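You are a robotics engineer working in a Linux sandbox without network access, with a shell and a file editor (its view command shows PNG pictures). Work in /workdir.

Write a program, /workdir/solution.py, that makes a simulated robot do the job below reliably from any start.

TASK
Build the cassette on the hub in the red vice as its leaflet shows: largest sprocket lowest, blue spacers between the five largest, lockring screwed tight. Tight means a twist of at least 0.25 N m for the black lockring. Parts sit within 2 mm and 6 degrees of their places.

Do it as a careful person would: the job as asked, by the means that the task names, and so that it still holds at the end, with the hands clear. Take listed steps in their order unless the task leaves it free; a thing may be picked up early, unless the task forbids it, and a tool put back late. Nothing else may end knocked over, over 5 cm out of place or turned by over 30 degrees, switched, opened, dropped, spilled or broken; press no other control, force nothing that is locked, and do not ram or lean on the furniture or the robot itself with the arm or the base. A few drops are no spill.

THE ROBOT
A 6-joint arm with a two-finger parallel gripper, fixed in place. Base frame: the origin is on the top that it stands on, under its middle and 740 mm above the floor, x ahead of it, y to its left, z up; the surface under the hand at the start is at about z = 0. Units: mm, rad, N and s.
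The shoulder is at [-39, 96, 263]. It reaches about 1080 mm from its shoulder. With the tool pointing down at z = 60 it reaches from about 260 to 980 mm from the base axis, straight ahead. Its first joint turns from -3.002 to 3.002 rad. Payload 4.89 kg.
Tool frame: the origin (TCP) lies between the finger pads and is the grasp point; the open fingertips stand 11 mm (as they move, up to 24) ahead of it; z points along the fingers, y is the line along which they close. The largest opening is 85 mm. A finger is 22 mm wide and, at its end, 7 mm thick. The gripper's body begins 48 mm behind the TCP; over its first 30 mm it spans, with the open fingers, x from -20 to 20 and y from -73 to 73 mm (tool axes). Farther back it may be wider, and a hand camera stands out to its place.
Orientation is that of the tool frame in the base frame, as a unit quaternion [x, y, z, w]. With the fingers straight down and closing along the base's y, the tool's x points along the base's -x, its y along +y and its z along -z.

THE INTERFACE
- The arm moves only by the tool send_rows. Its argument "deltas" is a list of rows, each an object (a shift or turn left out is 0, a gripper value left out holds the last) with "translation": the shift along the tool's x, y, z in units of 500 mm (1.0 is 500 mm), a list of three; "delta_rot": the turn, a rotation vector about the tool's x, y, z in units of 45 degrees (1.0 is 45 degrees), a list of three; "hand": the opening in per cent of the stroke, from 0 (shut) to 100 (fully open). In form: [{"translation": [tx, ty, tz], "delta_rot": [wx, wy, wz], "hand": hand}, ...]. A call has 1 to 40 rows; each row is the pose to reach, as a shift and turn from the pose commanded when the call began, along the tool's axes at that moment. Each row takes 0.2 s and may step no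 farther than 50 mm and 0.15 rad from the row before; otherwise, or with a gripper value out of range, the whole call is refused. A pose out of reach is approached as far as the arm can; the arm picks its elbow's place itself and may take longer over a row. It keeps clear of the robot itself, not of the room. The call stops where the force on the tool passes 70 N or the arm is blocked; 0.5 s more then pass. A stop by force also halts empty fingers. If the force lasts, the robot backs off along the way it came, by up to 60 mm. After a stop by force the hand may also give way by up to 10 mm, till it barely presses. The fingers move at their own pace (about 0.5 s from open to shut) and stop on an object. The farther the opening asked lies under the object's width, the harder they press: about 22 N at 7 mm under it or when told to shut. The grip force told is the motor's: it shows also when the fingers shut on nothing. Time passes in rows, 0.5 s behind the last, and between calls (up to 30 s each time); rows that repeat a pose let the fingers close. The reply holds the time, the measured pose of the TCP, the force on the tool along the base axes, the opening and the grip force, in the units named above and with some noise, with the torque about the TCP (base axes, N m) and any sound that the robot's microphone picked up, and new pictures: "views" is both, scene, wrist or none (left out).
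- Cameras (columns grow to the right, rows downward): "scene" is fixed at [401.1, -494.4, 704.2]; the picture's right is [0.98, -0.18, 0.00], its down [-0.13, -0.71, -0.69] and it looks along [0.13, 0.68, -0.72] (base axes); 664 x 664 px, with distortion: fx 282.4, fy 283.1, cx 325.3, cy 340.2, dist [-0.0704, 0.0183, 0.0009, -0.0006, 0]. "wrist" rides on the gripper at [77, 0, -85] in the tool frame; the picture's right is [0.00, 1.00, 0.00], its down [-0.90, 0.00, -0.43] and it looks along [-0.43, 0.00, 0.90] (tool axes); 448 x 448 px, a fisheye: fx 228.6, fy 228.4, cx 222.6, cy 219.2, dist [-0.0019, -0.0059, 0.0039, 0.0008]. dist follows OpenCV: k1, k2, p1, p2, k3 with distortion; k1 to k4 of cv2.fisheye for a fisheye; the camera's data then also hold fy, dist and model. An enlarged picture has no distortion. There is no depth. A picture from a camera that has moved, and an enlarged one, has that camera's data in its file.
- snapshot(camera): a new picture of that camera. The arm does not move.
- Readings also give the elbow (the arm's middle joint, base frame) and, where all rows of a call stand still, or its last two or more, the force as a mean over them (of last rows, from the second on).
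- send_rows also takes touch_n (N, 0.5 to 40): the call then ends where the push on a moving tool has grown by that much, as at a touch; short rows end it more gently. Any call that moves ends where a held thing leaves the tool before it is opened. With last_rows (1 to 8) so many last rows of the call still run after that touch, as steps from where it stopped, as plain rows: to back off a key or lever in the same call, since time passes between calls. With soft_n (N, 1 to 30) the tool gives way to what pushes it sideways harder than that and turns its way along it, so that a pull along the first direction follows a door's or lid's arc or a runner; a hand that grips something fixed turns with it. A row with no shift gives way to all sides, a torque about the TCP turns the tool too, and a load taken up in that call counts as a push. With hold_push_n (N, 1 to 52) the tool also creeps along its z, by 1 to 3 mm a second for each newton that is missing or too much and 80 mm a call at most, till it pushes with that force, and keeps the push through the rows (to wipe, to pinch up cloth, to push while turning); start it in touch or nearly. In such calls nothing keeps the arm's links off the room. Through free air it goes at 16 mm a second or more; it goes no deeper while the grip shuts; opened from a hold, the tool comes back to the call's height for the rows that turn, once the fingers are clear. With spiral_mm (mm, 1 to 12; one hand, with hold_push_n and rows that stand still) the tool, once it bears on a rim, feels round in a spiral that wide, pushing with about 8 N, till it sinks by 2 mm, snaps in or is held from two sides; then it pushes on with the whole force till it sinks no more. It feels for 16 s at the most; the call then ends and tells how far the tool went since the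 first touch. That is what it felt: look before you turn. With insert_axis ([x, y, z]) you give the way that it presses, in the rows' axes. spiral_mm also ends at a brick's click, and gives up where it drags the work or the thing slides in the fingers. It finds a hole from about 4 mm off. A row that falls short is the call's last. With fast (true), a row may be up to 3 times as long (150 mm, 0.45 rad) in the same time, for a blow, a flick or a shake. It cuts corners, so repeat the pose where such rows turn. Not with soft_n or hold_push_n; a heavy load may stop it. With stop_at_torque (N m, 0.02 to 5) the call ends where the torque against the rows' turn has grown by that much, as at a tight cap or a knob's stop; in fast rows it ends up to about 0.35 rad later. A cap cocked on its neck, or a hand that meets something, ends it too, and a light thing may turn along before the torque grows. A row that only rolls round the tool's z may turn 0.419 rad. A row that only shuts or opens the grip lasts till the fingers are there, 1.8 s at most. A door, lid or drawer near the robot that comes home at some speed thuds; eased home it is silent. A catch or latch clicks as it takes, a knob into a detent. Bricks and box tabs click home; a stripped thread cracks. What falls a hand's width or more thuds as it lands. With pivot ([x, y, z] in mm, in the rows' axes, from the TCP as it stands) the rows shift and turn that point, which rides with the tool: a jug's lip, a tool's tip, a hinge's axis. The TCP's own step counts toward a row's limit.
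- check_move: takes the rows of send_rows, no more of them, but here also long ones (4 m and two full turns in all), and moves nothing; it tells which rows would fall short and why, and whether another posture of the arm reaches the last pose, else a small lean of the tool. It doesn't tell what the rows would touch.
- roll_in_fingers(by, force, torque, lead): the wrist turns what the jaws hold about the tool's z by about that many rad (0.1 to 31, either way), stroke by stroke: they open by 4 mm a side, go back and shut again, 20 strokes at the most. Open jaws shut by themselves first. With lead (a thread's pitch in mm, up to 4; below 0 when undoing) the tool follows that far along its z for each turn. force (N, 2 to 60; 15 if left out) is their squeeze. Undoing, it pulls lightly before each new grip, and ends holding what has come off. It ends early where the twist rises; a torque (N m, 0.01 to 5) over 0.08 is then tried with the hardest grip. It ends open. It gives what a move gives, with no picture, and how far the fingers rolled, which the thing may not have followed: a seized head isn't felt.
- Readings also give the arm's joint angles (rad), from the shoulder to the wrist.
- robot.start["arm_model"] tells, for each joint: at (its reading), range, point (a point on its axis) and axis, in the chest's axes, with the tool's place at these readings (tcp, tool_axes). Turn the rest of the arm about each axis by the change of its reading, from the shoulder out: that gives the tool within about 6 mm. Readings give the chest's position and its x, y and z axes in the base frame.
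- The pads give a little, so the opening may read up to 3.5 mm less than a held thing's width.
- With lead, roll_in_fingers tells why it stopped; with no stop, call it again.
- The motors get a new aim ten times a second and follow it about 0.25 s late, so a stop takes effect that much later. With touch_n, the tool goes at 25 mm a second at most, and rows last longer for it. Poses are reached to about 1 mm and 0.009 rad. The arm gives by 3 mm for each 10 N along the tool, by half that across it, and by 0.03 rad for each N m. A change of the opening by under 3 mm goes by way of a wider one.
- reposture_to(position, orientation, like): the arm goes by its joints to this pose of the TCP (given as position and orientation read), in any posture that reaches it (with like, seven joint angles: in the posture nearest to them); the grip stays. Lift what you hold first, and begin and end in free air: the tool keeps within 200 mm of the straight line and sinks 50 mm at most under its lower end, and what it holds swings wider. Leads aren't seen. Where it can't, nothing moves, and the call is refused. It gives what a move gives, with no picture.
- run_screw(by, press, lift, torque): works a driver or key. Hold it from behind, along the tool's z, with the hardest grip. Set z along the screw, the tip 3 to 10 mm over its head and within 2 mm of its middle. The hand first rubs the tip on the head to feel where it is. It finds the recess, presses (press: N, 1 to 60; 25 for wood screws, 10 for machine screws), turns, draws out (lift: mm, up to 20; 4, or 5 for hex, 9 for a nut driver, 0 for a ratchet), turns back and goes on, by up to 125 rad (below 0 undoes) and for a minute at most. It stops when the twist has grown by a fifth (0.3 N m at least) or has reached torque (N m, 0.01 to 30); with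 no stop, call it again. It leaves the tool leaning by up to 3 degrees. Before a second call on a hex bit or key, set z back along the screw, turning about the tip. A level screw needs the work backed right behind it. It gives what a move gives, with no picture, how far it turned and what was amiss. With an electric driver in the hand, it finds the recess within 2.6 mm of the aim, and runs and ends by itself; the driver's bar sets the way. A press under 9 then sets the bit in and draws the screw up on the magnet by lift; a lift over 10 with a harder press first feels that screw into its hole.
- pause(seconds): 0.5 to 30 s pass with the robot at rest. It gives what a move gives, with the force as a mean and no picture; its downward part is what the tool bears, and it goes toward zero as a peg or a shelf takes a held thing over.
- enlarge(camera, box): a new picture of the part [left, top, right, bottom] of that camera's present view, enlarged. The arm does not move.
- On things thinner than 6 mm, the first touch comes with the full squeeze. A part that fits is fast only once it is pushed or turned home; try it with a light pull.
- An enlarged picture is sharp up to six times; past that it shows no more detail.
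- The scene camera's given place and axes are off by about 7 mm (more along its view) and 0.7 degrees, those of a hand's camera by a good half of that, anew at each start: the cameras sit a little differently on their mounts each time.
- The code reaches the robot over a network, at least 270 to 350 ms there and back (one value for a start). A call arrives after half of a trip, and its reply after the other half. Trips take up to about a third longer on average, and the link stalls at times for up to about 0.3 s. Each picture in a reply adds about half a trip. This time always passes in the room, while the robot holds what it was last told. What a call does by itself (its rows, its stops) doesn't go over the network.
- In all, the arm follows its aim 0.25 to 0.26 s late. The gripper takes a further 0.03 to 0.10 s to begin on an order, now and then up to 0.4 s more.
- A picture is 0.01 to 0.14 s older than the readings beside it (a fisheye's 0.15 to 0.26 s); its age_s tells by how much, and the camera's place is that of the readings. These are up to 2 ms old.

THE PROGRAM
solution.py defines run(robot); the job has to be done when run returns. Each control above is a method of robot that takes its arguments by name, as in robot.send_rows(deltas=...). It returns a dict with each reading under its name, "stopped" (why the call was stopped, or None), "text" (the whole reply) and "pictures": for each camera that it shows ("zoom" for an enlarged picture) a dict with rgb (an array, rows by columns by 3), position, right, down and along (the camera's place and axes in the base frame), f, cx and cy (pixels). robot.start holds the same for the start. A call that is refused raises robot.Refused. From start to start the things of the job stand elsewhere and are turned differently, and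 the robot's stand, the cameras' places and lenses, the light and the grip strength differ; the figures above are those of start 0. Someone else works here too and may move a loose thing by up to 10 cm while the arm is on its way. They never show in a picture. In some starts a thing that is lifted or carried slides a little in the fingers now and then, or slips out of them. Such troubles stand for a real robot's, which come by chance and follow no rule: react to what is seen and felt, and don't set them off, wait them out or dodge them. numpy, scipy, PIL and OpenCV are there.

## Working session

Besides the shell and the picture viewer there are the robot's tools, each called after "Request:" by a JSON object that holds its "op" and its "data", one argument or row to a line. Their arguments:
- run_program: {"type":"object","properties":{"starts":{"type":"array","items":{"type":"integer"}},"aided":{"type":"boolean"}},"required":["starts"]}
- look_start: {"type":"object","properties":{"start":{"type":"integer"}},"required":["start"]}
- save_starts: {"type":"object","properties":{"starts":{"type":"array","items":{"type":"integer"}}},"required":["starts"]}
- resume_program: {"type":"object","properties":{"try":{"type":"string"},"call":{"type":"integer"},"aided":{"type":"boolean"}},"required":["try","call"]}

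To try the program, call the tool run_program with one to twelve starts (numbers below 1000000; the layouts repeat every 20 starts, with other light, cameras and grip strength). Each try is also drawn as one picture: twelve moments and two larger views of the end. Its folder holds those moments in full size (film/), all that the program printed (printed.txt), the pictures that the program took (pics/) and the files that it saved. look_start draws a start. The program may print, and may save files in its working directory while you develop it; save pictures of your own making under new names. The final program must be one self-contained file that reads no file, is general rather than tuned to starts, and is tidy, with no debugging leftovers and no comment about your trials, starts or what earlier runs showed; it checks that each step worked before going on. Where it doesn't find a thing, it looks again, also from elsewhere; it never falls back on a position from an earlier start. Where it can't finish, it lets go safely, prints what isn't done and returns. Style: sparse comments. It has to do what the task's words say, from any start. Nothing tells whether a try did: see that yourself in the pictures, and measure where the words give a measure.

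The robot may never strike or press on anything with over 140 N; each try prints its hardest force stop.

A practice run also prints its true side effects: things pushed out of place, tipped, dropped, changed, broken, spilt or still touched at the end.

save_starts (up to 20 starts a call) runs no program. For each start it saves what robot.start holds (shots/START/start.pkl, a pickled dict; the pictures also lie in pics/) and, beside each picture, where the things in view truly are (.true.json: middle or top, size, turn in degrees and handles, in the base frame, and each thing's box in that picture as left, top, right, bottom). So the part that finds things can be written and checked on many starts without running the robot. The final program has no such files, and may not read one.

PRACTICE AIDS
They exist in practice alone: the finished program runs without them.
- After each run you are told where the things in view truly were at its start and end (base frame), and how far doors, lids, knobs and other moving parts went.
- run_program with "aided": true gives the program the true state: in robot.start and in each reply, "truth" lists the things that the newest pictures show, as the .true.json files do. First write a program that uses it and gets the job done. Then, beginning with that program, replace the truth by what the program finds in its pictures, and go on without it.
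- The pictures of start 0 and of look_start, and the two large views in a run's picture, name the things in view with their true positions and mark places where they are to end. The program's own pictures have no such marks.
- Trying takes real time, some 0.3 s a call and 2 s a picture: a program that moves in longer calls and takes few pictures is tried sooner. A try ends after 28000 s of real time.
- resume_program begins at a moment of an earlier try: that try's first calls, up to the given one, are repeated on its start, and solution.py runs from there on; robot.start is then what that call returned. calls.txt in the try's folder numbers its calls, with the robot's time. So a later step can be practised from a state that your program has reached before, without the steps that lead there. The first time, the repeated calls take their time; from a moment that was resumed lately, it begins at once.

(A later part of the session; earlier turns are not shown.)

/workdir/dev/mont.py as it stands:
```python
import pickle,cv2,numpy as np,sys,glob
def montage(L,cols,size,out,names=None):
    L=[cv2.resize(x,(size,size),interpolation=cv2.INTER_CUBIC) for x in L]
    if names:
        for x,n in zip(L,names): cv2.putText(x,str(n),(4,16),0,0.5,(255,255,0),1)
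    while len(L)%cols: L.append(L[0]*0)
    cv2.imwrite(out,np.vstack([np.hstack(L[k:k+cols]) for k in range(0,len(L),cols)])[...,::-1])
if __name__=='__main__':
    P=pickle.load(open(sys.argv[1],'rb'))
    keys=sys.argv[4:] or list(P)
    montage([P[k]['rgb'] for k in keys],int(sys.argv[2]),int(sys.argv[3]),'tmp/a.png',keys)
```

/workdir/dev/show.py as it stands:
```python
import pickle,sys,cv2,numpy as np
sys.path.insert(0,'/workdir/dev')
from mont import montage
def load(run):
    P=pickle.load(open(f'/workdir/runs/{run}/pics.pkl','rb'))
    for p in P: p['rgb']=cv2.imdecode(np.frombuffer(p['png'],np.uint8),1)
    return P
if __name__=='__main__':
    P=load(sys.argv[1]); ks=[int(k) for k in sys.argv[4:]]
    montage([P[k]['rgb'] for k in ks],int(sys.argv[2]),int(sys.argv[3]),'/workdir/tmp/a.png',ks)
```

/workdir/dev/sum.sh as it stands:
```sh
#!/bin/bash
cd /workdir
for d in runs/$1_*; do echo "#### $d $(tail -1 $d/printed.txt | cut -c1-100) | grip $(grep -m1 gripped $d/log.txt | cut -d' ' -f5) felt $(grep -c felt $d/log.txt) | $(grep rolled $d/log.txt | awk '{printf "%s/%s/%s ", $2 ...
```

Request:
{"op": "run_program", "data": {
  "starts": [6,7,8,9,10,11,12,13,14,16,17,19]
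}}

```text
start 6: the program ran to its end; ended at 394 s after 243 calls; force stops 0; side effects: none; picture: runs/016_start6/film.png
truly, at the start (base frame, mm): eighteen-tooth sprocket middle [471.0, 91.0, 15.0], turned 13.0 degrees; sprocket spacer middle [674.0, 180.0, 15.0], turned 17.0 degrees; seventeen-tooth sprocket middle [448.0, 194.0, 15.0], turned 13.0 degrees; sprocket spacer middle [798.0, 67.0, 15.0], turned 17.0 degrees; sixteen-tooth sprocket middle [426.0, 294.0, 15.0], turned 13.0 degrees; sprocket spacer middle [776.0, 139.0, 15.0], turned 17.0 degrees; fifteen-tooth sprocket middle [569.0, 113.0, 15.0], turned 13.0 degrees; sprocket spacer middle [753.0, 210.0, 15.0], turned 17.0 degrees; fourteen-tooth sprocket middle [546.0, 215.0, 15.0], turned 13.0 degrees; thirteen-tooth sprocket middle [523.0, 316.0, 16.0], turned 13.0 degrees; twelve-tooth sprocket middle [714.0, 51.0, 16.0], turned 17.0 degrees; black lockring middle [790.0, 313.0, 7.0], turned -19.0 degrees; leaflet middle [74.0, 542.0, 133.0], turned 0.0 degrees
truly, at the end (base frame, mm): eighteen-tooth sprocket middle [649.0, 258.0, 119.0], turned -1.0 degrees; seventeen-tooth sprocket middle [650.0, 258.0, 124.0], turned 0.0 degrees; sixteen-tooth sprocket middle [649.0, 258.0, 129.0], turned 0.0 degrees; fifteen-tooth sprocket middle [650.0, 258.0, 133.0], turned 0.0 degrees; fourteen-tooth sprocket middle [649.0, 258.0, 138.0], turned 1.0 degrees; thirteen-tooth sprocket middle [649.0, 258.0, 142.0], turned 0.0 degrees; twelve-tooth sprocket middle [714.0, 51.0, 16.0], turned 17.0 degrees; black lockring middle [790.0, 313.0, 7.0], turned -19.0 degrees; leaflet middle [634.0, 521.0, 133.0], turned 2.0 degrees; spacer rest middle [735.0, 126.0, 7.0], turned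 17.0 degrees; sprocket rest middle [497.0, 205.0, 7.0], turned 13.0 degrees
solution.py:689: RuntimeWarning: overflow encountered in multiply
  self.room = np.minimum(self.room, 4 * cv2.distanceTransform(1 - paper, cv2.DIST_L2, 3))
Not done: the 12-tooth sprocket was not found

start 7: the program ran to its end; ended at 17 s after 18 calls; force stops 0; side effects: none; picture: runs/016_start7/film.png
truly, at the start (base frame, mm): eighteen-tooth sprocket middle [365.0, 197.0, 15.0], turned 12.0 degrees; sprocket spacer middle [728.0, 318.0, 16.0], turned -18.0 degrees; seventeen-tooth sprocket middle [343.0, 300.0, 15.0], turned 12.0 degrees; sprocket spacer middle [763.0, 154.0, 16.0], turned -18.0 degrees; sixteen-tooth sprocket middle [322.0, 401.0, 15.0], turned 12.0 degrees; sprocket spacer middle [787.0, 225.0, 16.0], turned -18.0 degrees; fifteen-tooth sprocket middle [462.0, 217.0, 15.0], turned 12.0 degrees; sprocket spacer middle [810.0, 297.0, 16.0], turned -18.0 degrees; fourteen-tooth sprocket middle [441.0, 320.0, 15.0], turned 12.0 degrees; thirteen-tooth sprocket middle [420.0, 421.0, 16.0], turned 12.0 degrees; twelve-tooth sprocket middle [686.0, 190.0, 16.0], turned -18.0 degrees; black lockring middle [775.0, 435.0, 7.0], turned -6.0 degrees; sprocket rest middle [392.0, 310.0, 7.0], turned 12.0 degrees; gear ring middle [230.0, 308.0, 15.0], turned 0.0 degrees; ball ring middle [230.0, 398.0, 8.0], turned 0.0 degrees; planet cage middle [230.0, 218.0, 14.0], turned 0.0 degrees
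truly, at the end (base frame, mm): eighteen-tooth sprocket middle [365.0, 197.0, 15.0], turned 12.0 degrees; sprocket spacer middle [728.0, 318.0, 16.0], turned -18.0 degrees; seventeen-tooth sprocket middle [343.0, 300.0, 15.0], turned 12.0 degrees; sprocket spacer middle [763.0, 154.0, 16.0], turned -18.0 degrees; sixteen-tooth sprocket middle [322.0, 401.0, 15.0], turned 12.0 degrees; sprocket spacer middle [787.0, 225.0, 16.0], turned -18.0 degrees; fifteen-tooth sprocket middle [462.0, 217.0, 15.0], turned 12.0 degrees; sprocket spacer middle [810.0, 297.0, 16.0], turned -18.0 degrees; fourteen-tooth sprocket middle [441.0, 320.0, 15.0], turned 12.0 degrees; thirteen-tooth sprocket middle [420.0, 421.0, 16.0], turned 12.0 degrees; twelve-tooth sprocket middle [686.0, 190.0, 16.0], turned -18.0 degrees; black lockring middle [775.0, 435.0, 7.0], turned -6.0 degrees; gear ring middle [230.0, 308.0, 15.0], turned 0.0 degrees; ball ring middle [230.0, 398.0, 8.0], turned 0.0 degrees; splined driver middle [135.0, 281.0, 15.0], turned 0.0 degrees; sliding clutch middle [135.0, 358.0, 4.0], turned 0.0 degrees
Not done: the hub in the red vice was not found

start 8: the program ran to its end; ended at 520 s after 267 calls; force stops 0; side effects: none; picture: runs/016_start8/film.png
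truly, at the start (base frame, mm): eighteen-tooth sprocket middle [431.0, 27.0, 15.0], turned 27.0 degrees; sprocket spacer middle [746.0, 269.0, 16.0], turned -16.0 degrees; seventeen-tooth sprocket middle [383.0, 120.0, 15.0], turned 27.0 degrees; sprocket spacer middle [789.0, 107.0, 16.0], turned -16.0 degrees; sixteen-tooth sprocket middle [336.0, 212.0, 15.0], turned 27.0 degrees; sprocket spacer middle [809.0, 179.0, 16.0], turned -16.0 degrees; fifteen-tooth sprocket middle [520.0, 72.0, 15.0], turned 27.0 degrees; sprocket spacer middle [829.0, 251.0, 16.0], turned -16.0 degrees; fourteen-tooth sprocket middle [472.0, 166.0, 15.0], turned 27.0 degrees; thirteen-tooth sprocket middle [425.0, 258.0, 16.0], turned 27.0 degrees; twelve-tooth sprocket middle [710.0, 139.0, 16.0], turned -16.0 degrees; black lockring middle [717.0, 359.0, 7.0], turned 15.0 degrees; sprocket rest middle [427.0, 143.0, 7.0], turned 27.0 degrees; gear ring middle [229.0, 258.0, 15.0], turned 0.0 degrees; planet cage middle [229.0, 168.0, 14.0], turned 0.0 degrees
truly, at the end (base frame, mm): eighteen-tooth sprocket middle [599.0, 258.0, 119.0], turned 0.0 degrees; seventeen-tooth sprocket middle [599.0, 258.0, 124.0], turned 1.0 degrees; sixteen-tooth sprocket middle [599.0, 258.0, 129.0], turned 1.0 degrees; fifteen-tooth sprocket middle [599.0, 258.0, 134.0], turned -1.0 degrees; fourteen-tooth sprocket middle [599.0, 258.0, 139.0], turned 0.0 degrees; thirteen-tooth sprocket middle [599.0, 258.0, 142.0], turned 0.0 degrees; twelve-tooth sprocket middle [599.0, 258.0, 147.0], turned 0.0 degrees; black lockring middle [599.0, 258.0, 150.0], turned -110.0 degrees; spacer rest middle [768.0, 190.0, 7.0], turned -16.0 degrees; sprocket rest middle [427.0, 143.0, 7.0], turned 27.0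 degrees; leaflet middle [699.0, 535.0, 133.0], turned 5.0 degrees; valve core box middle [934.0, 173.0, 12.0], turned -5.0 degrees; gear ring middle [229.0, 258.0, 15.0], turned 0.0 degrees; ball ring middle [229.0, 348.0, 8.0], turned 0.0 degrees; planet cage middle [229.0, 168.0, 14.0], turned 0.0 degrees; puncture kit middle [939.0, 73.0, 11.0], turned 86.0 degrees
solution.py:689: RuntimeWarning: overflow encountered in multiply
  self.room = np.minimum(self.room, 4 * cv2.distanceTransform(1 - paper, cv2.DIST_L2, 3))
Done.

start 9: the program ran to its end; ended at 558 s after 270 calls; force stops 0; side effects: none; picture: runs/016_start9/film.png
truly, at the start (base frame, mm): eighteen-tooth sprocket middle [278.0, 225.0, 15.0], turned -23.0 degrees; sprocket spacer middle [670.0, 267.0, 15.0], turned 9.0 degrees; seventeen-tooth sprocket middle [319.0, 322.0, 15.0], turned -23.0 degrees; sprocket spacer middle [776.0, 137.0, 15.0], turned 9.0 degrees; sixteen-tooth sprocket middle [359.0, 417.0, 15.0], turned -23.0 degrees; sprocket spacer middle [764.0, 211.0, 15.0], turned 9.0 degrees; fifteen-tooth sprocket middle [370.0, 186.0, 15.0], turned -23.0 degrees; sprocket spacer middle [753.0, 285.0, 15.0], turned 9.0 degrees; fourteen-tooth sprocket middle [411.0, 283.0, 15.0], turned -23.0 degrees; thirteen-tooth sprocket middle [451.0, 377.0, 16.0], turned -23.0 degrees; twelve-tooth sprocket middle [690.0, 134.0, 16.0], turned 9.0 degrees; black lockring middle [688.0, 447.0, 7.0], turned 16.0 degrees
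truly, at the end (base frame, mm): eighteen-tooth sprocket middle [550.0, 308.0, 119.0], turned 0.0 degrees; seventeen-tooth sprocket middle [550.0, 308.0, 124.0], turned 0.0 degrees; sixteen-tooth sprocket middle [550.0, 308.0, 129.0], turned 0.0 degrees; fifteen-tooth sprocket middle [550.0, 308.0, 134.0], turned 0.0 degrees; fourteen-tooth sprocket middle [550.0, 308.0, 139.0], turned 0.0 degrees; thirteen-tooth sprocket middle [550.0, 308.0, 142.0], turned 0.0 degrees; twelve-tooth sprocket middle [550.0, 308.0, 147.0], turned -2.0 degrees; black lockring middle [550.0, 308.0, 150.0], turned -163.0 degrees; sprocket rest middle [365.0, 302.0, 7.0], turned -23.0 degrees; spacer rest middle [722.0, 204.0, 7.0], turned 9.0 degrees; leaflet middle [635.0, 601.0, 133.0], turned -1.0 degrees; valve core box middle [885.0, 223.0, 12.0], turned -5.0 degrees; gear ring middle [180.0, 308.0, 15.0], turned 0.0 degrees; planet cage middle [180.0, 218.0, 14.0], turned 0.0 degrees; ball ring middle [180.0, 398.0, 8.0], turned 0.0 degrees; puncture kit middle [890.0, 123.0, 11.0], turned 86.0 degrees
solution.py:689: RuntimeWarning: overflow encountered in multiply
  self.room = np.minimum(self.room, 4 * cv2.distanceTransform(1 - paper, cv2.DIST_L2, 3))
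Done.

start 10: the program ran to its end; ended at 536 s after 267 calls; force stops 0; side effects: none; picture: runs/016_start10/film.png
truly, at the start (base frame, mm): eighteen-tooth sprocket middle [392.0, 112.0, 15.0], turned -16.0 degrees; sprocket spacer middle [789.0, 275.0, 15.0], turned 9.0 degrees; seventeen-tooth sprocket middle [421.0, 213.0, 15.0], turned -16.0 degrees; sprocket spacer middle [896.0, 146.0, 15.0], turned 9.0 degrees; sixteen-tooth sprocket middle [449.0, 312.0, 15.0], turned -16.0 degrees; sprocket spacer middle [884.0, 220.0, 15.0], turned 9.0 degrees; fifteen-tooth sprocket middle [488.0, 84.0, 15.0], turned -16.0 degrees; sprocket spacer middle [873.0, 294.0, 15.0], turned 9.0 degrees; fourteen-tooth sprocket middle [517.0, 185.0, 15.0], turned -16.0 degrees; thirteen-tooth sprocket middle [545.0, 285.0, 16.0], turned -16.0 degrees; twelve-tooth sprocket middle [811.0, 142.0, 16.0], turned 9.0 degrees; black lockring middle [772.0, 368.0, 7.0], turned -14.0 degrees; leaflet middle [75.0, 542.0, 133.0], turned 0.0 degrees; large ball cage middle [185.0, 383.0, 3.0], turned 0.0 degrees; ball ring middle [280.0, 348.0, 8.0], turned 0.0 degrees; sliding clutch middle [185.0, 308.0, 4.0], turned 0.0 degrees
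truly, at the end (base frame, mm): eighteen-tooth sprocket middle [650.0, 258.0, 119.0], turned 0.0 degrees; seventeen-tooth sprocket middle [650.0, 258.0, 124.0], turned 0.0 degrees; sixteen-tooth sprocket middle [650.0, 258.0, 129.0], turned 0.0 degrees; fifteen-tooth sprocket middle [650.0, 258.0, 134.0], turned 0.0 degrees; fourteen-tooth sprocket middle [650.0, 258.0, 139.0], turned 0.0 degrees; thirteen-tooth sprocket middle [650.0, 258.0, 142.0], turned 0.0 degrees; twelve-tooth sprocket middle [650.0, 258.0, 147.0], turned -1.0 degrees; black lockring middle [650.0, 258.0, 150.0], turned 165.0 degrees; sprocket rest middle [468.0, 200.0, 7.0], turned -16.0 degrees; spacer rest middle [843.0, 213.0, 7.0], turned 9.0 degrees; leaflet middle [686.0, 525.0, 133.0], turned 1.0 degrees; valve core box middle [985.0, 173.0, 12.0], turned -5.0 degrees; gear ring middle [280.0, 258.0, 15.0], turned 0.0 degrees; ball ring middle [280.0, 348.0, 8.0], turned 0.0 degrees; planet cage middle [280.0, 168.0, 14.0], turned 0.0 degrees; puncture kit middle [990.0, 73.0, 11.0], turned 86.0 degrees
solution.py:689: RuntimeWarning: overflow encountered in multiply
  self.room = np.minimum(self.room, 4 * cv2.distanceTransform(1 - paper, cv2.DIST_L2, 3))
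Done.

start 11: the program ran to its end; ended at 560 s after 291 calls; force stops 0; side effects: pressed on wall east with the arm or base; picture: runs/016_start11/film.png
truly, at the start (base frame, mm): eighteen-tooth sprocket middle [349.0, 146.0, 15.0], turned 3.0 degrees; sprocket spacer middle [780.0, 269.0, 16.0], turned -35.0 degrees; seventeen-tooth sprocket middle [343.0, 251.0, 15.0], turned 3.0 degrees; sprocket spacer middle [768.0, 102.0, 16.0], turned -35.0 degrees; sixteen-tooth sprocket middle [337.0, 354.0, 15.0], turned 3.0 degrees; sprocket spacer middle [811.0, 163.0, 16.0], turned -35.0 degrees; fifteen-tooth sprocket middle [449.0, 152.0, 15.0], turned 3.0 degrees; sprocket spacer middle [853.0, 225.0, 16.0], turned -35.0 degrees; fourteen-tooth sprocket middle [443.0, 256.0, 15.0], turned 3.0 degrees; thirteen-tooth sprocket middle [437.0, 359.0, 16.0], turned 3.0 degrees; twelve-tooth sprocket middle [704.0, 158.0, 16.0], turned -35.0 degrees; black lockring middle [674.0, 383.0, 7.0], turned 162.0 degrees; leaflet middle [25.0, 542.0, 133.0], turned 0.0 degrees
truly, at the end (base frame, mm): eighteen-tooth sprocket middle [600.0, 258.0, 119.0], turned -1.0 degrees; seventeen-tooth sprocket middle [600.0, 258.0, 124.0], turned 0.0 degrees; sixteen-tooth sprocket middle [600.0, 258.0, 129.0], turned 0.0 degrees; fifteen-tooth sprocket middle [600.0, 258.0, 134.0], turned 0.0 degrees; fourteen-tooth sprocket middle [600.0, 258.0, 139.0], turned 1.0 degrees; thirteen-tooth sprocket middle [600.0, 258.0, 142.0], turned 0.0 degrees; twelve-tooth sprocket middle [600.0, 258.0, 147.0], turned 1.0 degrees; black lockring middle [600.0, 258.0, 150.0], turned -16.0 degrees; spacer rest middle [775.0, 187.0, 7.0], turned -35.0 degrees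; sprocket rest middle [393.0, 254.0, 7.0], turned 3.0 degrees; leaflet middle [604.0, 537.0, 133.0], turned 0.0 degrees; valve core box middle [935.0, 173.0, 12.0], turned -5.0 degrees; gear ring middle [230.0, 258.0, 15.0], turned 0.0 degrees; ball ring middle [230.0, 348.0, 8.0], turned 0.0 degrees; planet cage middle [230.0, 168.0, 14.0], turned 0.0 degrees; puncture kit middle [940.0, 73.0, 11.0], turned 86.0 degrees
solution.py:689: RuntimeWarning: overflow encountered in multiply
  self.room = np.minimum(self.room, 4 * cv2.distanceTransform(1 - paper, cv2.DIST_L2, 3))
Trying the lockring again: it has moved.
Done.

start 12: the program ran to its end; ended at 548 s after 271 calls; force stops 0; side effects: none; picture: runs/016_start12/film.png
truly, at the start (base frame, mm): eighteen-tooth sprocket middle [282.0, 416.0, 15.0], turned 56.0 degrees; sprocket spacer middle [400.0, 680.0, 15.0], turned 32.0 degrees; seventeen-tooth sprocket middle [195.0, 475.0, 15.0], turned 56.0 degrees; sprocket spacer middle [549.0, 603.0, 15.0], turned 32.0 degrees; sixteen-tooth sprocket middle [109.0, 533.0, 15.0], turned 56.0 degrees; sprocket spacer middle [509.0, 666.0, 15.0], turned 32.0 degrees; fifteen-tooth sprocket middle [338.0, 499.0, 15.0], turned 56.0 degrees; sprocket spacer middle [469.0, 730.0, 15.0], turned 32.0 degrees; fourteen-tooth sprocket middle [251.0, 558.0, 15.0], turned 56.0 degrees; thirteen-tooth sprocket middle [165.0, 616.0, 16.0], turned 56.0 degrees; twelve-tooth sprocket middle [472.0, 566.0, 16.0], turned 32.0 degrees; black lockring middle [352.0, 751.0, 7.0], turned 70.0 degrees; sprocket rest middle [223.0, 517.0, 7.0], turned 56.0 degrees; spacer rest middle [473.0, 644.0, 7.0], turned 32.0 degrees; planet cage middle [79.0,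 316.0, 14.0], turned 45.0 degrees
truly, at the end (base frame, mm): eighteen-tooth sprocket middle [277.0, 642.0, 119.0], turned 46.0 degrees; seventeen-tooth sprocket middle [276.0, 642.0, 124.0], turned 45.0 degrees; sixteen-tooth sprocket middle [276.0, 642.0, 129.0], turned 44.0 degrees; fifteen-tooth sprocket middle [277.0, 642.0, 134.0], turned 45.0 degrees; fourteen-tooth sprocket middle [276.0, 642.0, 139.0], turned 46.0 degrees; thirteen-tooth sprocket middle [276.0, 642.0, 142.0], turned 46.0 degrees; twelve-tooth sprocket middle [277.0, 642.0, 147.0], turned 44.0 degrees; black lockring middle [277.0, 642.0, 150.0], turned -96.0 degrees; sprocket rest middle [219.0, 514.0, 7.0], turned 56.0 degrees; spacer rest middle [473.0, 644.0, 7.0], turned 32.0 degrees; leaflet middle [61.0, 829.0, 133.0], turned 43.0 degrees; valve core box middle [574.0, 819.0, 12.0], turned 40.0 degrees; gear ring middle [15.0, 380.0, 15.0], turned 45.0 degrees; ball ring middle [-49.0, 444.0, 8.0], turned 45.0 degrees; planet cage middle [79.0, 316.0, 14.0], turned 45.0 degrees; puncture kit middle [648.0, 751.0, 11.0], turned 131.0 degrees
solution.py:689: RuntimeWarning: overflow encountered in multiply
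  self.room = np.minimum(self.room, 4 * cv2.distanceTransform(1 - paper, cv2.DIST_L2, 3))
Done.

start 13: the program ran to its end; ended at 563 s after 275 calls; force stops 0; side effects: none; picture: runs/016_start13/film.png
truly, at the start (base frame, mm): eighteen-tooth sprocket middle [438.0, 63.0, 15.0], turned 15.0 degrees; sprocket spacer middle [809.0, 254.0, 15.0], turned -29.0 degrees; seventeen-tooth sprocket middle [411.0, 164.0, 15.0], turned 15.0 degrees; sprocket spacer middle [814.0, 86.0, 15.0], turned -29.0 degrees; sixteen-tooth sprocket middle [384.0, 264.0, 15.0], turned 15.0 degrees; sprocket spacer middle [850.0, 152.0, 15.0], turned -29.0 degrees; fifteen-tooth sprocket middle [535.0, 89.0, 15.0], turned 15.0 degrees; sprocket spacer middle [886.0, 218.0, 15.0], turned -29.0 degrees; fourteen-tooth sprocket middle [507.0, 191.0, 15.0], turned 15.0 degrees; thirteen-tooth sprocket middle [480.0, 290.0, 16.0], turned 15.0 degrees; twelve-tooth sprocket middle [744.0, 136.0, 16.0], turned -29.0 degrees; black lockring middle [876.0, 340.0, 7.0], turned 10.0 degrees; sprocket rest middle [459.0, 177.0, 7.0], turned 15.0 degrees
truly, at the end (base frame, mm): eighteen-tooth sprocket middle [649.0, 258.0, 119.0], turned -1.0 degrees; seventeen-tooth sprocket middle [649.0, 258.0, 124.0], turned 0.0 degrees; sixteen-tooth sprocket middle [649.0, 258.0, 129.0], turned 1.0 degrees; fifteen-tooth sprocket middle [649.0, 258.0, 134.0], turned -1.0 degrees; fourteen-tooth sprocket middle [649.0, 259.0, 139.0], turned 1.0 degrees; thirteen-tooth sprocket middle [649.0, 258.0, 142.0], turned 0.0 degrees; twelve-tooth sprocket middle [649.0, 258.0, 147.0], turned 0.0 degrees; black lockring middle [649.0, 258.0, 150.0], turned -140.0 degrees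; spacer rest middle [813.0, 173.0, 7.0], turned -29.0 degrees; sprocket rest middle [459.0, 177.0, 7.0], turned 15.0 degrees; leaflet middle [566.0, 536.0, 133.0], turned -1.0 degrees; valve core box middle [984.0, 173.0, 12.0], turned -5.0 degrees; gear ring middle [279.0, 258.0, 15.0], turned 0.0 degrees; ball ring middle [279.0, 348.0, 8.0], turned 0.0 degrees; planet cage middle [279.0, 168.0, 14.0], turned 0.0 degrees; puncture kit middle [989.0, 73.0, 11.0], turned 86.0 degrees
solution.py:689: RuntimeWarning: overflow encountered in multiply
  self.room = np.minimum(self.room, 4 * cv2.distanceTransform(1 - paper, cv2.DIST_L2, 3))
Done.

start 14: the program ran to its end; ended at 394 s after 261 calls; force stops 0; side effects: pressed on wall east with the arm or base; picture: runs/016_start14/film.png
truly, at the start (base frame, mm): eighteen-tooth sprocket middle [355.0, 153.0, 15.0], turned -6.0 degrees; sprocket spacer middle [706.0, 296.0, 16.0], turned -21.0 degrees; seventeen-tooth sprocket middle [366.0, 258.0, 15.0], turned -6.0 degrees; sprocket spacer middle [734.0, 131.0, 16.0], turned -21.0 degrees; sixteen-tooth sprocket middle [376.0, 360.0, 15.0], turned -6.0 degrees; sprocket spacer middle [761.0, 201.0, 16.0], turned -21.0 degrees; fifteen-tooth sprocket middle [455.0, 144.0, 15.0], turned -6.0 degrees; sprocket spacer middle [787.0, 271.0, 16.0], turned -21.0 degrees; fourteen-tooth sprocket middle [465.0, 248.0, 15.0], turned -6.0 degrees; thirteen-tooth sprocket middle [475.0, 351.0, 16.0], turned -6.0 degrees; twelve-tooth sprocket middle [658.0, 170.0, 16.0], turned -21.0 degrees; black lockring middle [623.0, 394.0, 7.0], turned -112.0 degrees; sprocket rest middle [416.0, 253.0, 7.0], turned -6.0 degrees; planet cage middle [229.0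, 168.0, 14.0], turned 0.0 degrees
truly, at the end (base frame, mm): eighteen-tooth sprocket middle [599.0, 258.0, 119.0], turned 0.0 degrees; seventeen-tooth sprocket middle [599.0, 258.0, 124.0], turned 1.0 degrees; sixteen-tooth sprocket middle [599.0, 258.0, 129.0], turned -1.0 degrees; fifteen-tooth sprocket middle [598.0, 258.0, 133.0], turned 0.0 degrees; fourteen-tooth sprocket middle [599.0, 258.0, 138.0], turned 0.0 degrees; twelve-tooth sprocket middle [599.0, 258.0, 147.0], turned 0.0 degrees; black lockring middle [623.0, 394.0, 7.0], turned -112.0 degrees; planet cage middle [229.0, 168.0, 14.0], turned 0.0 degrees; gear ring middle [229.0, 258.0, 15.0], turned 0.0 degrees; splined driver middle [134.0, 231.0, 15.0], turned 0.0 degrees; cage cover middle [134.0, 153.0, 3.0], turned 0.0 degrees; sliding clutch middle [134.0, 308.0, 4.0], turned 0.0 degrees; ball ring middle [229.0, 348.0, 8.0], turned 0.0 degrees; large ball cage middle [134.0, 383.0, 3.0], turned 0.0 degrees; sprocket rest middle [416.0, 253.0, 7.0], turned -6.0 degrees; planet gear middle [-66.0, 203.0, 5.0], turned 0.0 degrees
Not done: the lockring is out of reach

start 16: the program ran to its end; ended at 577 s after 287 calls; force stops 0; side effects: none; picture: runs/016_start16/film.png
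truly, at the start (base frame, mm): eighteen-tooth sprocket middle [281.0, 399.0, 15.0], turned 64.0 degrees; sprocket spacer middle [351.0, 703.0, 15.0], turned 52.0 degrees; seventeen-tooth sprocket middle [186.0, 445.0, 15.0], turned 64.0 degrees; sprocket spacer middle [517.0, 681.0, 15.0], turned 52.0 degrees; sixteen-tooth sprocket middle [94.0, 490.0, 15.0], turned 64.0 degrees; sprocket spacer middle [458.0, 727.0, 15.0], turned 52.0 degrees; fifteen-tooth sprocket middle [324.0, 489.0, 15.0], turned 64.0 degrees; sprocket spacer middle [399.0, 773.0, 15.0], turned 52.0 degrees; fourteen-tooth sprocket middle [230.0, 535.0, 15.0], turned 64.0 degrees; thirteen-tooth sprocket middle [137.0, 580.0, 16.0], turned 64.0 degrees; twelve-tooth sprocket middle [457.0, 620.0, 16.0], turned 52.0 degrees; black lockring middle [276.0, 778.0, 7.0], turned 63.0 degrees; sprocket rest middle [208.0, 490.0, 7.0], turned 64.0 degrees
truly, at the end (base frame, mm): eighteen-tooth sprocket middle [277.0, 642.0, 119.0], turned 45.0 degrees; seventeen-tooth sprocket middle [277.0, 642.0, 124.0], turned 45.0 degrees; sixteen-tooth sprocket middle [276.0, 642.0, 129.0], turned 45.0 degrees; fifteen-tooth sprocket middle [277.0, 642.0, 134.0], turned 45.0 degrees; fourteen-tooth sprocket middle [277.0, 642.0, 139.0], turned 45.0 degrees; thirteen-tooth sprocket middle [276.0, 642.0, 142.0], turned 45.0 degrees; twelve-tooth sprocket middle [277.0, 642.0, 147.0], turned 45.0 degrees; black lockring middle [277.0, 642.0, 150.0], turned -68.0 degrees; spacer rest middle [432.0, 698.0, 7.0], turned 56.0 degrees; sprocket rest middle [208.0, 490.0, 7.0], turned 64.0 degrees; leaflet middle [105.0, 878.0, 133.0], turned 46.0 degrees; valve core box middle [574.0, 819.0, 12.0], turned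 40.0 degrees; gear ring middle [15.0, 380.0, 15.0], turned 45.0 degrees; ball ring middle [-49.0, 444.0, 8.0], turned 45.0 degrees; planet cage middle [79.0, 316.0, 14.0], turned 45.0 degrees; puncture kit middle [648.0, 751.0, 11.0], turned 131.0 degrees
solution.py:689: RuntimeWarning: overflow encountered in multiply
  self.room = np.minimum(self.room, 4 * cv2.distanceTransform(1 - paper, cv2.DIST_L2, 3))
Done.

start 17: the program ran to its end; ended at 530 s after 264 calls; force stops 0; side effects: none; picture: runs/016_start17/film.png
truly, at the start (base frame, mm): eighteen-tooth sprocket middle [393.0, 109.0, 15.0], turned 10.0 degrees; sprocket spacer middle [737.0, 225.0, 16.0], turned -19.0 degrees; seventeen-tooth sprocket middle [374.0, 213.0, 15.0], turned 10.0 degrees; sprocket spacer middle [770.0, 60.0, 16.0], turned -19.0 degrees; sixteen-tooth sprocket middle [356.0, 314.0, 15.0], turned 10.0 degrees; sprocket spacer middle [794.0, 131.0, 16.0], turned -19.0 degrees; fifteen-tooth sprocket middle [491.0, 127.0, 15.0], turned 10.0 degrees; sprocket spacer middle [819.0, 202.0, 16.0], turned -19.0 degrees; fourteen-tooth sprocket middle [473.0, 231.0, 15.0], turned 10.0 degrees; thirteen-tooth sprocket middle [454.0, 332.0, 16.0], turned 10.0 degrees; twelve-tooth sprocket middle [693.0, 98.0, 16.0], turned -19.0 degrees; black lockring middle [811.0, 368.0, 7.0], turned -30.0 degrees; ball ring middle [230.0, 348.0, 8.0], turned 0.0 degrees; gear ring middle [230.0, 258.0, 15.0], turned 0.0 degrees; leaflet middle [517.0, 543.0, 133.0], turned -1.0 degrees; large ball cage middle [135.0, 383.0, 3.0], turned 0.0 degrees
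truly, at the end (base frame, mm): eighteen-tooth sprocket middle [600.0, 258.0, 119.0], turned 0.0 degrees; seventeen-tooth sprocket middle [600.0, 258.0, 124.0], turned 0.0 degrees; sixteen-tooth sprocket middle [600.0, 258.0, 129.0], turned 0.0 degrees; fifteen-tooth sprocket middle [600.0, 258.0, 134.0], turned 1.0 degrees; fourteen-tooth sprocket middle [600.0, 258.0, 139.0], turned 2.0 degrees; thirteen-tooth sprocket middle [600.0, 257.0, 142.0], turned 0.0 degrees; twelve-tooth sprocket middle [600.0, 258.0, 147.0], turned 0.0 degrees; black lockring middle [600.0, 258.0, 150.0], turned 130.0 degrees; sprocket rest middle [423.0, 222.0, 7.0], turned 10.0 degrees; spacer rest middle [754.0, 145.0, 7.0], turned -19.0 degrees; leaflet middle [517.0, 543.0, 133.0], turned -1.0 degrees; valve core box middle [935.0, 173.0, 12.0], turned -5.0 degrees; gear ring middle [230.0, 258.0, 15.0], turned 0.0 degrees; ball ring middle [230.0, 348.0, 8.0], turned 0.0 degrees; planet cage middle [230.0, 168.0, 14.0], turned 0.0 degrees; puncture kit middle [940.0, 73.0, 11.0], turned 86.0 degrees
solution.py:689: RuntimeWarning: overflow encountered in multiply
  self.room = np.minimum(self.room, 4 * cv2.distanceTransform(1 - paper, cv2.DIST_L2, 3))
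Done.

start 19: the program ran to its end; ended at 530 s after 267 calls; force stops 0; side effects: none; picture: runs/016_start19/film.png
truly, at the start (base frame, mm): eighteen-tooth sprocket middle [178.0, 416.0, 15.0], turned 31.0 degrees; sprocket spacer middle [382.0, 666.0, 15.0], turned 65.0 degrees; seventeen-tooth sprocket middle [123.0, 505.0, 15.0], turned 31.0 degrees; sprocket spacer middle [550.0, 680.0, 15.0], turned 65.0 degrees; sixteen-tooth sprocket middle [70.0, 593.0, 15.0], turned 31.0 degrees; sprocket spacer middle [482.0, 713.0, 15.0], turned 65.0 degrees; fifteen-tooth sprocket middle [263.0, 468.0, 15.0], turned 31.0 degrees; sprocket spacer middle [414.0, 745.0, 15.0], turned 65.0 degrees; fourteen-tooth sprocket middle [209.0, 557.0, 15.0], turned 31.0 degrees; thirteen-tooth sprocket middle [155.0, 645.0, 16.0], turned 31.0 degrees; twelve-tooth sprocket middle [504.0, 608.0, 16.0], turned 65.0 degrees; black lockring middle [310.0, 870.0, 7.0], turned 57.0 degrees
truly, at the end (base frame, mm): eighteen-tooth sprocket middle [277.0, 642.0, 119.0], turned 46.0 degrees; seventeen-tooth sprocket middle [277.0, 642.0, 124.0], turned 46.0 degrees; sixteen-tooth sprocket middle [277.0, 641.0, 129.0], turned 45.0 degrees; fifteen-tooth sprocket middle [277.0, 642.0, 134.0], turned 45.0 degrees; fourteen-tooth sprocket middle [277.0, 642.0, 139.0], turned 46.0 degrees; thirteen-tooth sprocket middle [277.0, 642.0, 142.0], turned 45.0 degrees; twelve-tooth sprocket middle [277.0, 642.0, 147.0], turned 44.0 degrees; black lockring middle [277.0, 642.0, 150.0], turned -106.0 degrees; sprocket rest middle [166.0, 531.0, 7.0], turned 31.0 degrees; spacer rest middle [464.0, 674.0, 7.0], turned 65.0 degrees; leaflet middle [117.0, 883.0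, 133.0], turned 45.0 degrees; valve core box middle [574.0, 819.0, 12.0], turned 40.0 degrees; gear ring middle [15.0, 380.0, 15.0], turned 45.0 degrees; ball ring middle [-49.0, 444.0, 8.0], turned 45.0 degrees; planet cage middle [79.0, 316.0, 14.0], turned 45.0 degrees; puncture kit middle [648.0, 751.0, 11.0], turned 131.0 degrees
Done.
```

```bash
cd /workdir; dev/sum.sh 016
```

```text
#### runs/016_start10 Done. | grip 25.3 felt 3 | 12.5/6/None 9.25/4/None 6.72/5/the  ring [ 0.   -0.18  8.56] 1.3 0.72
#### runs/016_start11 Done. | grip 36.5 felt 6 | 12.5/6/None 9.11/4/None 5.43/4/the  ring [0.04 0.16 8.87] 1.5 0.68
     lockring MISHAP it has moved
     lockring    stopped: stopped in row 13: the arm was blocked (upper arm on somethi [217.  179.6 198.7] [1.1, -0.3, -1.6] [pic 71]
     lockring    stopped: stopped in row 3: the arm was blocked; the commanded pose is [219.  180.2 203.6] [0.1, 0.1, 0.1] [pic 72]
#### runs/016_start12 Done. | grip 26.1 felt 3 | 12.5/6/None 8.88/4/None 5.99/4/the  ring [-0.85  0.84  9.3 ] 0.4 0.67
#### runs/016_start13 Done. | grip 38.4 felt 7 | 12.5/6/None 11.0/5/None 3.72/3/the  ring [-0.32  0.79  9.22] 0.2 0.72
#### runs/016_start14 Not done: the lockring is out of reach | grip 42.0 felt 7 |  ring 
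     lockring    stopped: stopped in row 12: the arm was blocked (upper arm on somethi [207.5 181.6 188. ] [-0.3, 1.0, -0.3] [pic 70]
#### runs/016_start16 Done. | grip 33.8 felt 2 | 12.5/6/None 8.78/4/None 5.78/4/the  ring [-0.5   0.29  9.09] 0.2 0.7
#### runs/016_start17 Done. | grip 34.6 felt 3 | 12.5/6/None 10.35/5/None 5.55/5/the  ring [-0.07 -0.26  8.65] 1.2 0.7
#### runs/016_start19 Done. | grip 39.9 felt 5 | 12.5/6/None 8.39/4/None 6.98/5/the  ring [0.01 0.11 8.22] 0.9 0.7
#### runs/016_start6 Not done: the 12-tooth sprocket was not found | grip 23.1 felt 1 |  ring 
#### runs/016_start7 Not done: the hub in the red vice was not found | grip  felt 0 |  ring 
#### runs/016_start8 Done. | grip 40.6 felt 1 | 12.5/6/None 9.32/5/None 5.25/4/the  ring [-0.07  0.92  9.19] 0.3 0.69
#### runs/016_start9 Done. | grip 22.0 felt 6 | 12.5/6/None 7.98/4/None 8.22/5/the  ring [-0.05  0.07  8.71] 1.2 0.73
```

```bash
cd /workdir && cat runs/016_start7/log.txt | cut -c1-200; echo ==== 6; sed -n '/^== 12/,$p' runs/016_start6/log.txt | cut -c1-900 | grep -v "^seen" | head -14; grep "^seen" runs/016_start6/log.txt | sed -n 2p | cut -c1-1200; echo ==== 11;  sed -n '/^== lock/,$p' runs/016_start11/log.txt | cut -c1-200 | grep -v "^seen" | head -22;  echo ==== 14; sed -n '/^== lock/,$p' runs/016_start14/log.txt | cut -c1-200 | grep -v "^seen" | head -12; grep "^seen" runs/016_start14/log.txt | sed -n 2p | grep -o "('black[^)]*)" | tr '\n' ' '
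```

```text
      [pic 0] [pic 1]
hub view [595.6  300.84 145.17] 79.4 0.8 0.39 [pic 2]
   stopped: None [220.5 356.1 421.1] [0.0, -0.6, 0.2]
==== 6
== 12-tooth sprocket call 219 t 332.7 [pic 65]
 inspect 12-tooth sprocket [673.52 178.85  18.6 ] 0.0 0.0 0.0 [pic 66]
 inspect 12-tooth sprocket [754.52 209.85  18.6 ] 0.0 0.0 0.0 [pic 67]
 inspect 12-tooth sprocket [776.52 136.85  18.6 ] 0.0 0.0 0.0 [pic 68] [pic 69]
seen [('black', 0.4, 962, 151, 20.4), ('black', 0.38, 1002, -91, 20.4), ('black', 0.37, 975, -18, 20.4), ('black', 0.35, 977, -89, 20.4), ('black', 0.35, 1002, -28, 20.4), ('grey', 0.89, 714, 48, 27.8), ('grey', 0.85, 673, 178, 25.3), ('grey', 0.76, 776, 136, 25.2), ('grey', 0.58, 800, 64, 25.5), ('black', 0.42, 797, 534, 20.4), ('black', 0.38, 285, 340, 20.4), ('black', 0.35, 807, 557, 20.4), ('black', 0.32, 814, 457, 20.4), ('grey', 0.76, 754, 209, 25.4), ('blue', 0.99, 798, 66, 20.8), ('blue', 0.97, 776, 138, 20.8), ('blue', 0.9, 754, 210, 20.8), ('blue', 0.74, 674, 180, 20.8), ('black', 0.82, 789, 311, 20.4), ('black', 0.48, 755, 567, 20.4), ('black', 0.36, 801, 469, 20.4), ('black', 0.33, 723, 501, 20.4), ('grey', 0.6, 804, 466, 35.6), ('black', 0.65, 197, 153, 20.4), ('black', 0.44, 369, 416, 20.4), ('black', 0.4, 190, 228, 20.4), ('black', 0.36, 277, 161, 20.4), ('black', 0.34, 257, 259, 20.4), ('grey', 0.97, 426, 293, 32.9), ('grey', 0.95, 523, 316, 27.1), ('grey', 0.95, 448, 193, 35.6), ('grey', 0.93, 546, 215, 29.9), ('grey', 0.89, 569, 112, 33.7), ('grey', 0.89, 471, 90, 38.2)]
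==== 11
== lockring call 245 t 380.9 [pic 68]
 inspect lockring [673.64 382.15  15.06] -5.0 1.2 0.65
 plan 340.0 0 rails None merit 17.4 clear 24.05 [pic 69]
 again [678.28 379.29   8.48] 3.8 16.0 0.0
MISHAP it has moved
== lockring call 252 t 391.8 [pic 70]
 inspect lockring [670.92 379.57  13.  ] 0.0 0.0 0.0
   stopped: stopped in row 13: the arm was blocked (upper arm on somethi [217.  179.6 198.7] [1.1, -0.3, -1.6] [pic 71]
 inspect lockring [136.95 150.5   27.25] -1.0 9.1 0.41
   stopped: stopped in row 3: the arm was blocked; the commanded pose is [219.  180.2 203.6] [0.1, 0.1, 0.1] [pic 72]
 inspect lockring [744.92 544.57  13.  ] 0.0 0.0 0.0 [pic 73] [pic 74]
 inspect lockring [749.73 391.93  15.18] -0.9 0.2 0.78
 plan 50.0 0 rails None merit 18.83 clear 23.76 [pic 76]
 again [749.65 391.48  13.71] -0.9 1.5 0.7
 down [ 0.    0.19 -0.45] True
 gripped 40.7 40.8 36.3 [0.45 0.32 0.65] [0.3, -0.5, 0.0] [pic 77]
 in hand [-0.75 -0.03 16.18] moved [-1.31 -0.03  1.09] tilt 1.1 dyaw -0.1 0.72 40.7 [pic 78]
 in hand [-0.76 -0.06 16.26] moved [-0.01 -0.03  0.09] tilt 0.2 dyaw 0.1 0.68 40.7
 off [ 0.18 -0.06 17.56] -0.1 0.2
   stopped: stopped in row 4: the force on the tool changed by as much a [599.4 257.3 177. ] [0.9, 0.2, 1.0]
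 lowered: top -0.39 lowest 0.61 xy [0.36 0.04] [0.9, 0.2, 1.0]
   stopped: stopped in row 10: it sank and bears again, or is held from  [599.4 257.3 176.9] [-0.2, 0.9, 0.0]
==== 14
== lockring call 245 t 378.0 [pic 69]
 inspect lockring [620.43 399.75  -0.89] 16.3 17.0 0.2
   stopped: stopped in row 12: the arm was blocked (upper arm on somethi [207.5 181.6 188. ] [-0.3, 1.0, -0.3] [pic 70]
 inspect lockring [135.19 151.9   26.2 ] 10.2 1.7 0.52
('black', 0.4, 951, -29, 20.4) ('black', 0.39, 951, -90, 20.4) ('black', 0.37, 703, 293, 20.4) ('black', 0.33, 926, -89, 20.4) ('black', 0.33, 759, 202, 20.4) ('black', 0.45, 746, 550, 20.4) ('black', 0.3, 224, 258, 20.4) ('black', 0.37, 788, 493, 20.4) ('black', 0.75, 623, 391, 20.4) ('black', 0.7, 146, 153, 20.4) ('black', 0.42, 140, 230, 20.4) ('black', 0.4, 241, 174, 20.4) ('black', 0.34, 208, 261, 20.4) ('black', 0.31, 241, 346, 20.4) 
```

```bash
cd /workdir && python3 - <<'EOF'
import sys; sys.path.insert(0,'dev')
from show import load
from mont import montage
import cv2
A=load('016_start7'); B=load('016_start14'); C=load('016_start6')
f=cv2.imread('runs/016_start14/film/'+sorted(__import__('os').listdir('runs/016_start14/film'))[-1])[...,::-1]
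montage([A[0]['rgb'],A[1]['rgb'],f]+[B[k]['rgb'] for k in (69,70)]+[C[63]['rgb']],3,400,'tmp/a.png',['7:0','7:1','14 end','14:69','14:70','6:63'])
print(len(A),len(B),len(C))
EOF
```

```text
3 71 80
```

View /workdir/tmp/a.png

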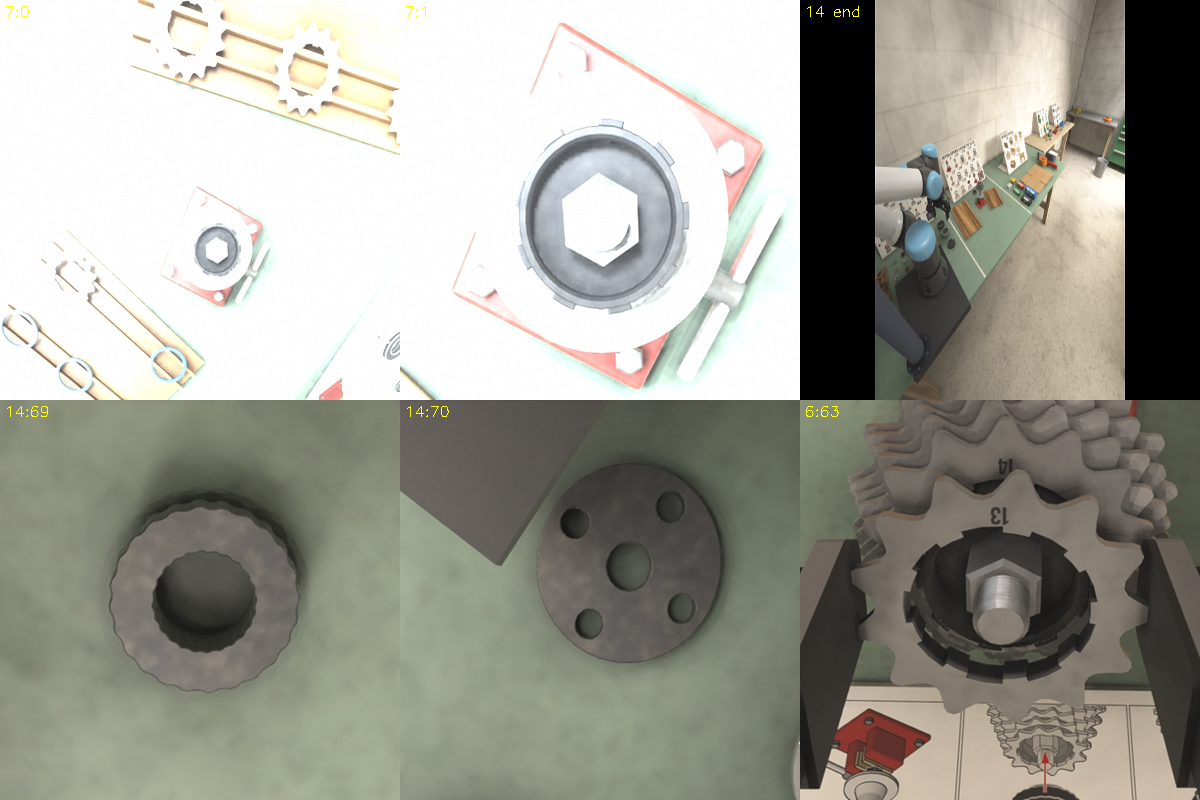

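```bash
cd /workdir && python3 - <<'EOF'
import sys,os; sys.path.insert(0,'dev')
from show import load
from mont import montage
import cv2
A=load('016_start7')
rd=lambda p: cv2.imread(p)[...,::-1]
fs=sorted(os.listdir('runs/016_start7/film'))
print(os.listdir('runs/016_start7/pics'), os.listdir('shots/7/pics'))
sh=[f for f in os.listdir('shots/7/pics') if f.endswith('.png')]
L=[rd('shots/7/pics/'+f) for f in sorted(sh)]+[A[2]['rgb']]+[rd('runs/016_start7/pics/'+f) for f in sorted(os.listdir('runs/016_start7/pics')) if f.endswith('wrist.png')][:3]
montage(L,3,400,'tmp/a.png',list(range(len(L))))
EOF
cat runs/016_start7/calls.txt | tr '\n' ';'; cat runs/016_start7/pics/*zoom.json | head -40
```

```text
['007_zoom.json', '016_wrist.json', '020_wrist.png', '000_scene.png', '003_zoom.json', '000_wrist.json', '000_scene.json', '014_wrist.json', '007_zoom.png', '010_zoom.json', '000_wrist.png', '014_wrist.png', '020_wrist.json', '016_wrist.png', '010_zoom.png', '003_zoom.png'] ['000_wrist.true.json', '000_scene.png', '000_wrist.json', '000_scene.json', '000_scene.true.json', '000_wrist.png']
1 0.4 s check_move;2 2.9 s send_rows;3 3.2 s enlarge;4 3.8 s check_move;5 5.2 s send_rows;6 5.5 s enlarge;7 6.1 s check_move;8 7.5 s send_rows;9 7.8 s enlarge;10 8.3 s check_move;11 10.8 s send_rows;12 11.1 s snapshot;13 14.3 s send_rows;14 14.6 s snapshot;15 15.2 s check_move;16 16.4 s send_rows;17 16.7 s snapshot;18 17.2 s check_move;{"position": [601.5, 288.2, 435.6], "right": [-0.4363, 0.8998, -0.0034], "down": [0.8114, 0.395, 0.4309], "along": [0.389, 0.1853, -0.9024], "f": 414.3, "cx": 219.7, "cy": 479.0, "age_s": 0.204}{"position": [595.1, 301.4, 336.8], "right": [-0.4485, 0.8938, -0.0024], "down": [0.8068, 0.4059, 0.4292], "along": [0.3846, 0.1905, -0.9032], "f": 960.3, "cx": 229.6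, "cy": 706.8, "age_s": 0.193}{"position": [636.8, 314.8, 437.1], "right": [-0.4483, 0.8938, -0.0026], "down": [0.8071, 0.406, 0.4287], "along": [0.3842, 0.1902, -0.9035], "f": 421.6, "cx": 221.2, "cy": 477.9, "age_s": 0.218}
```

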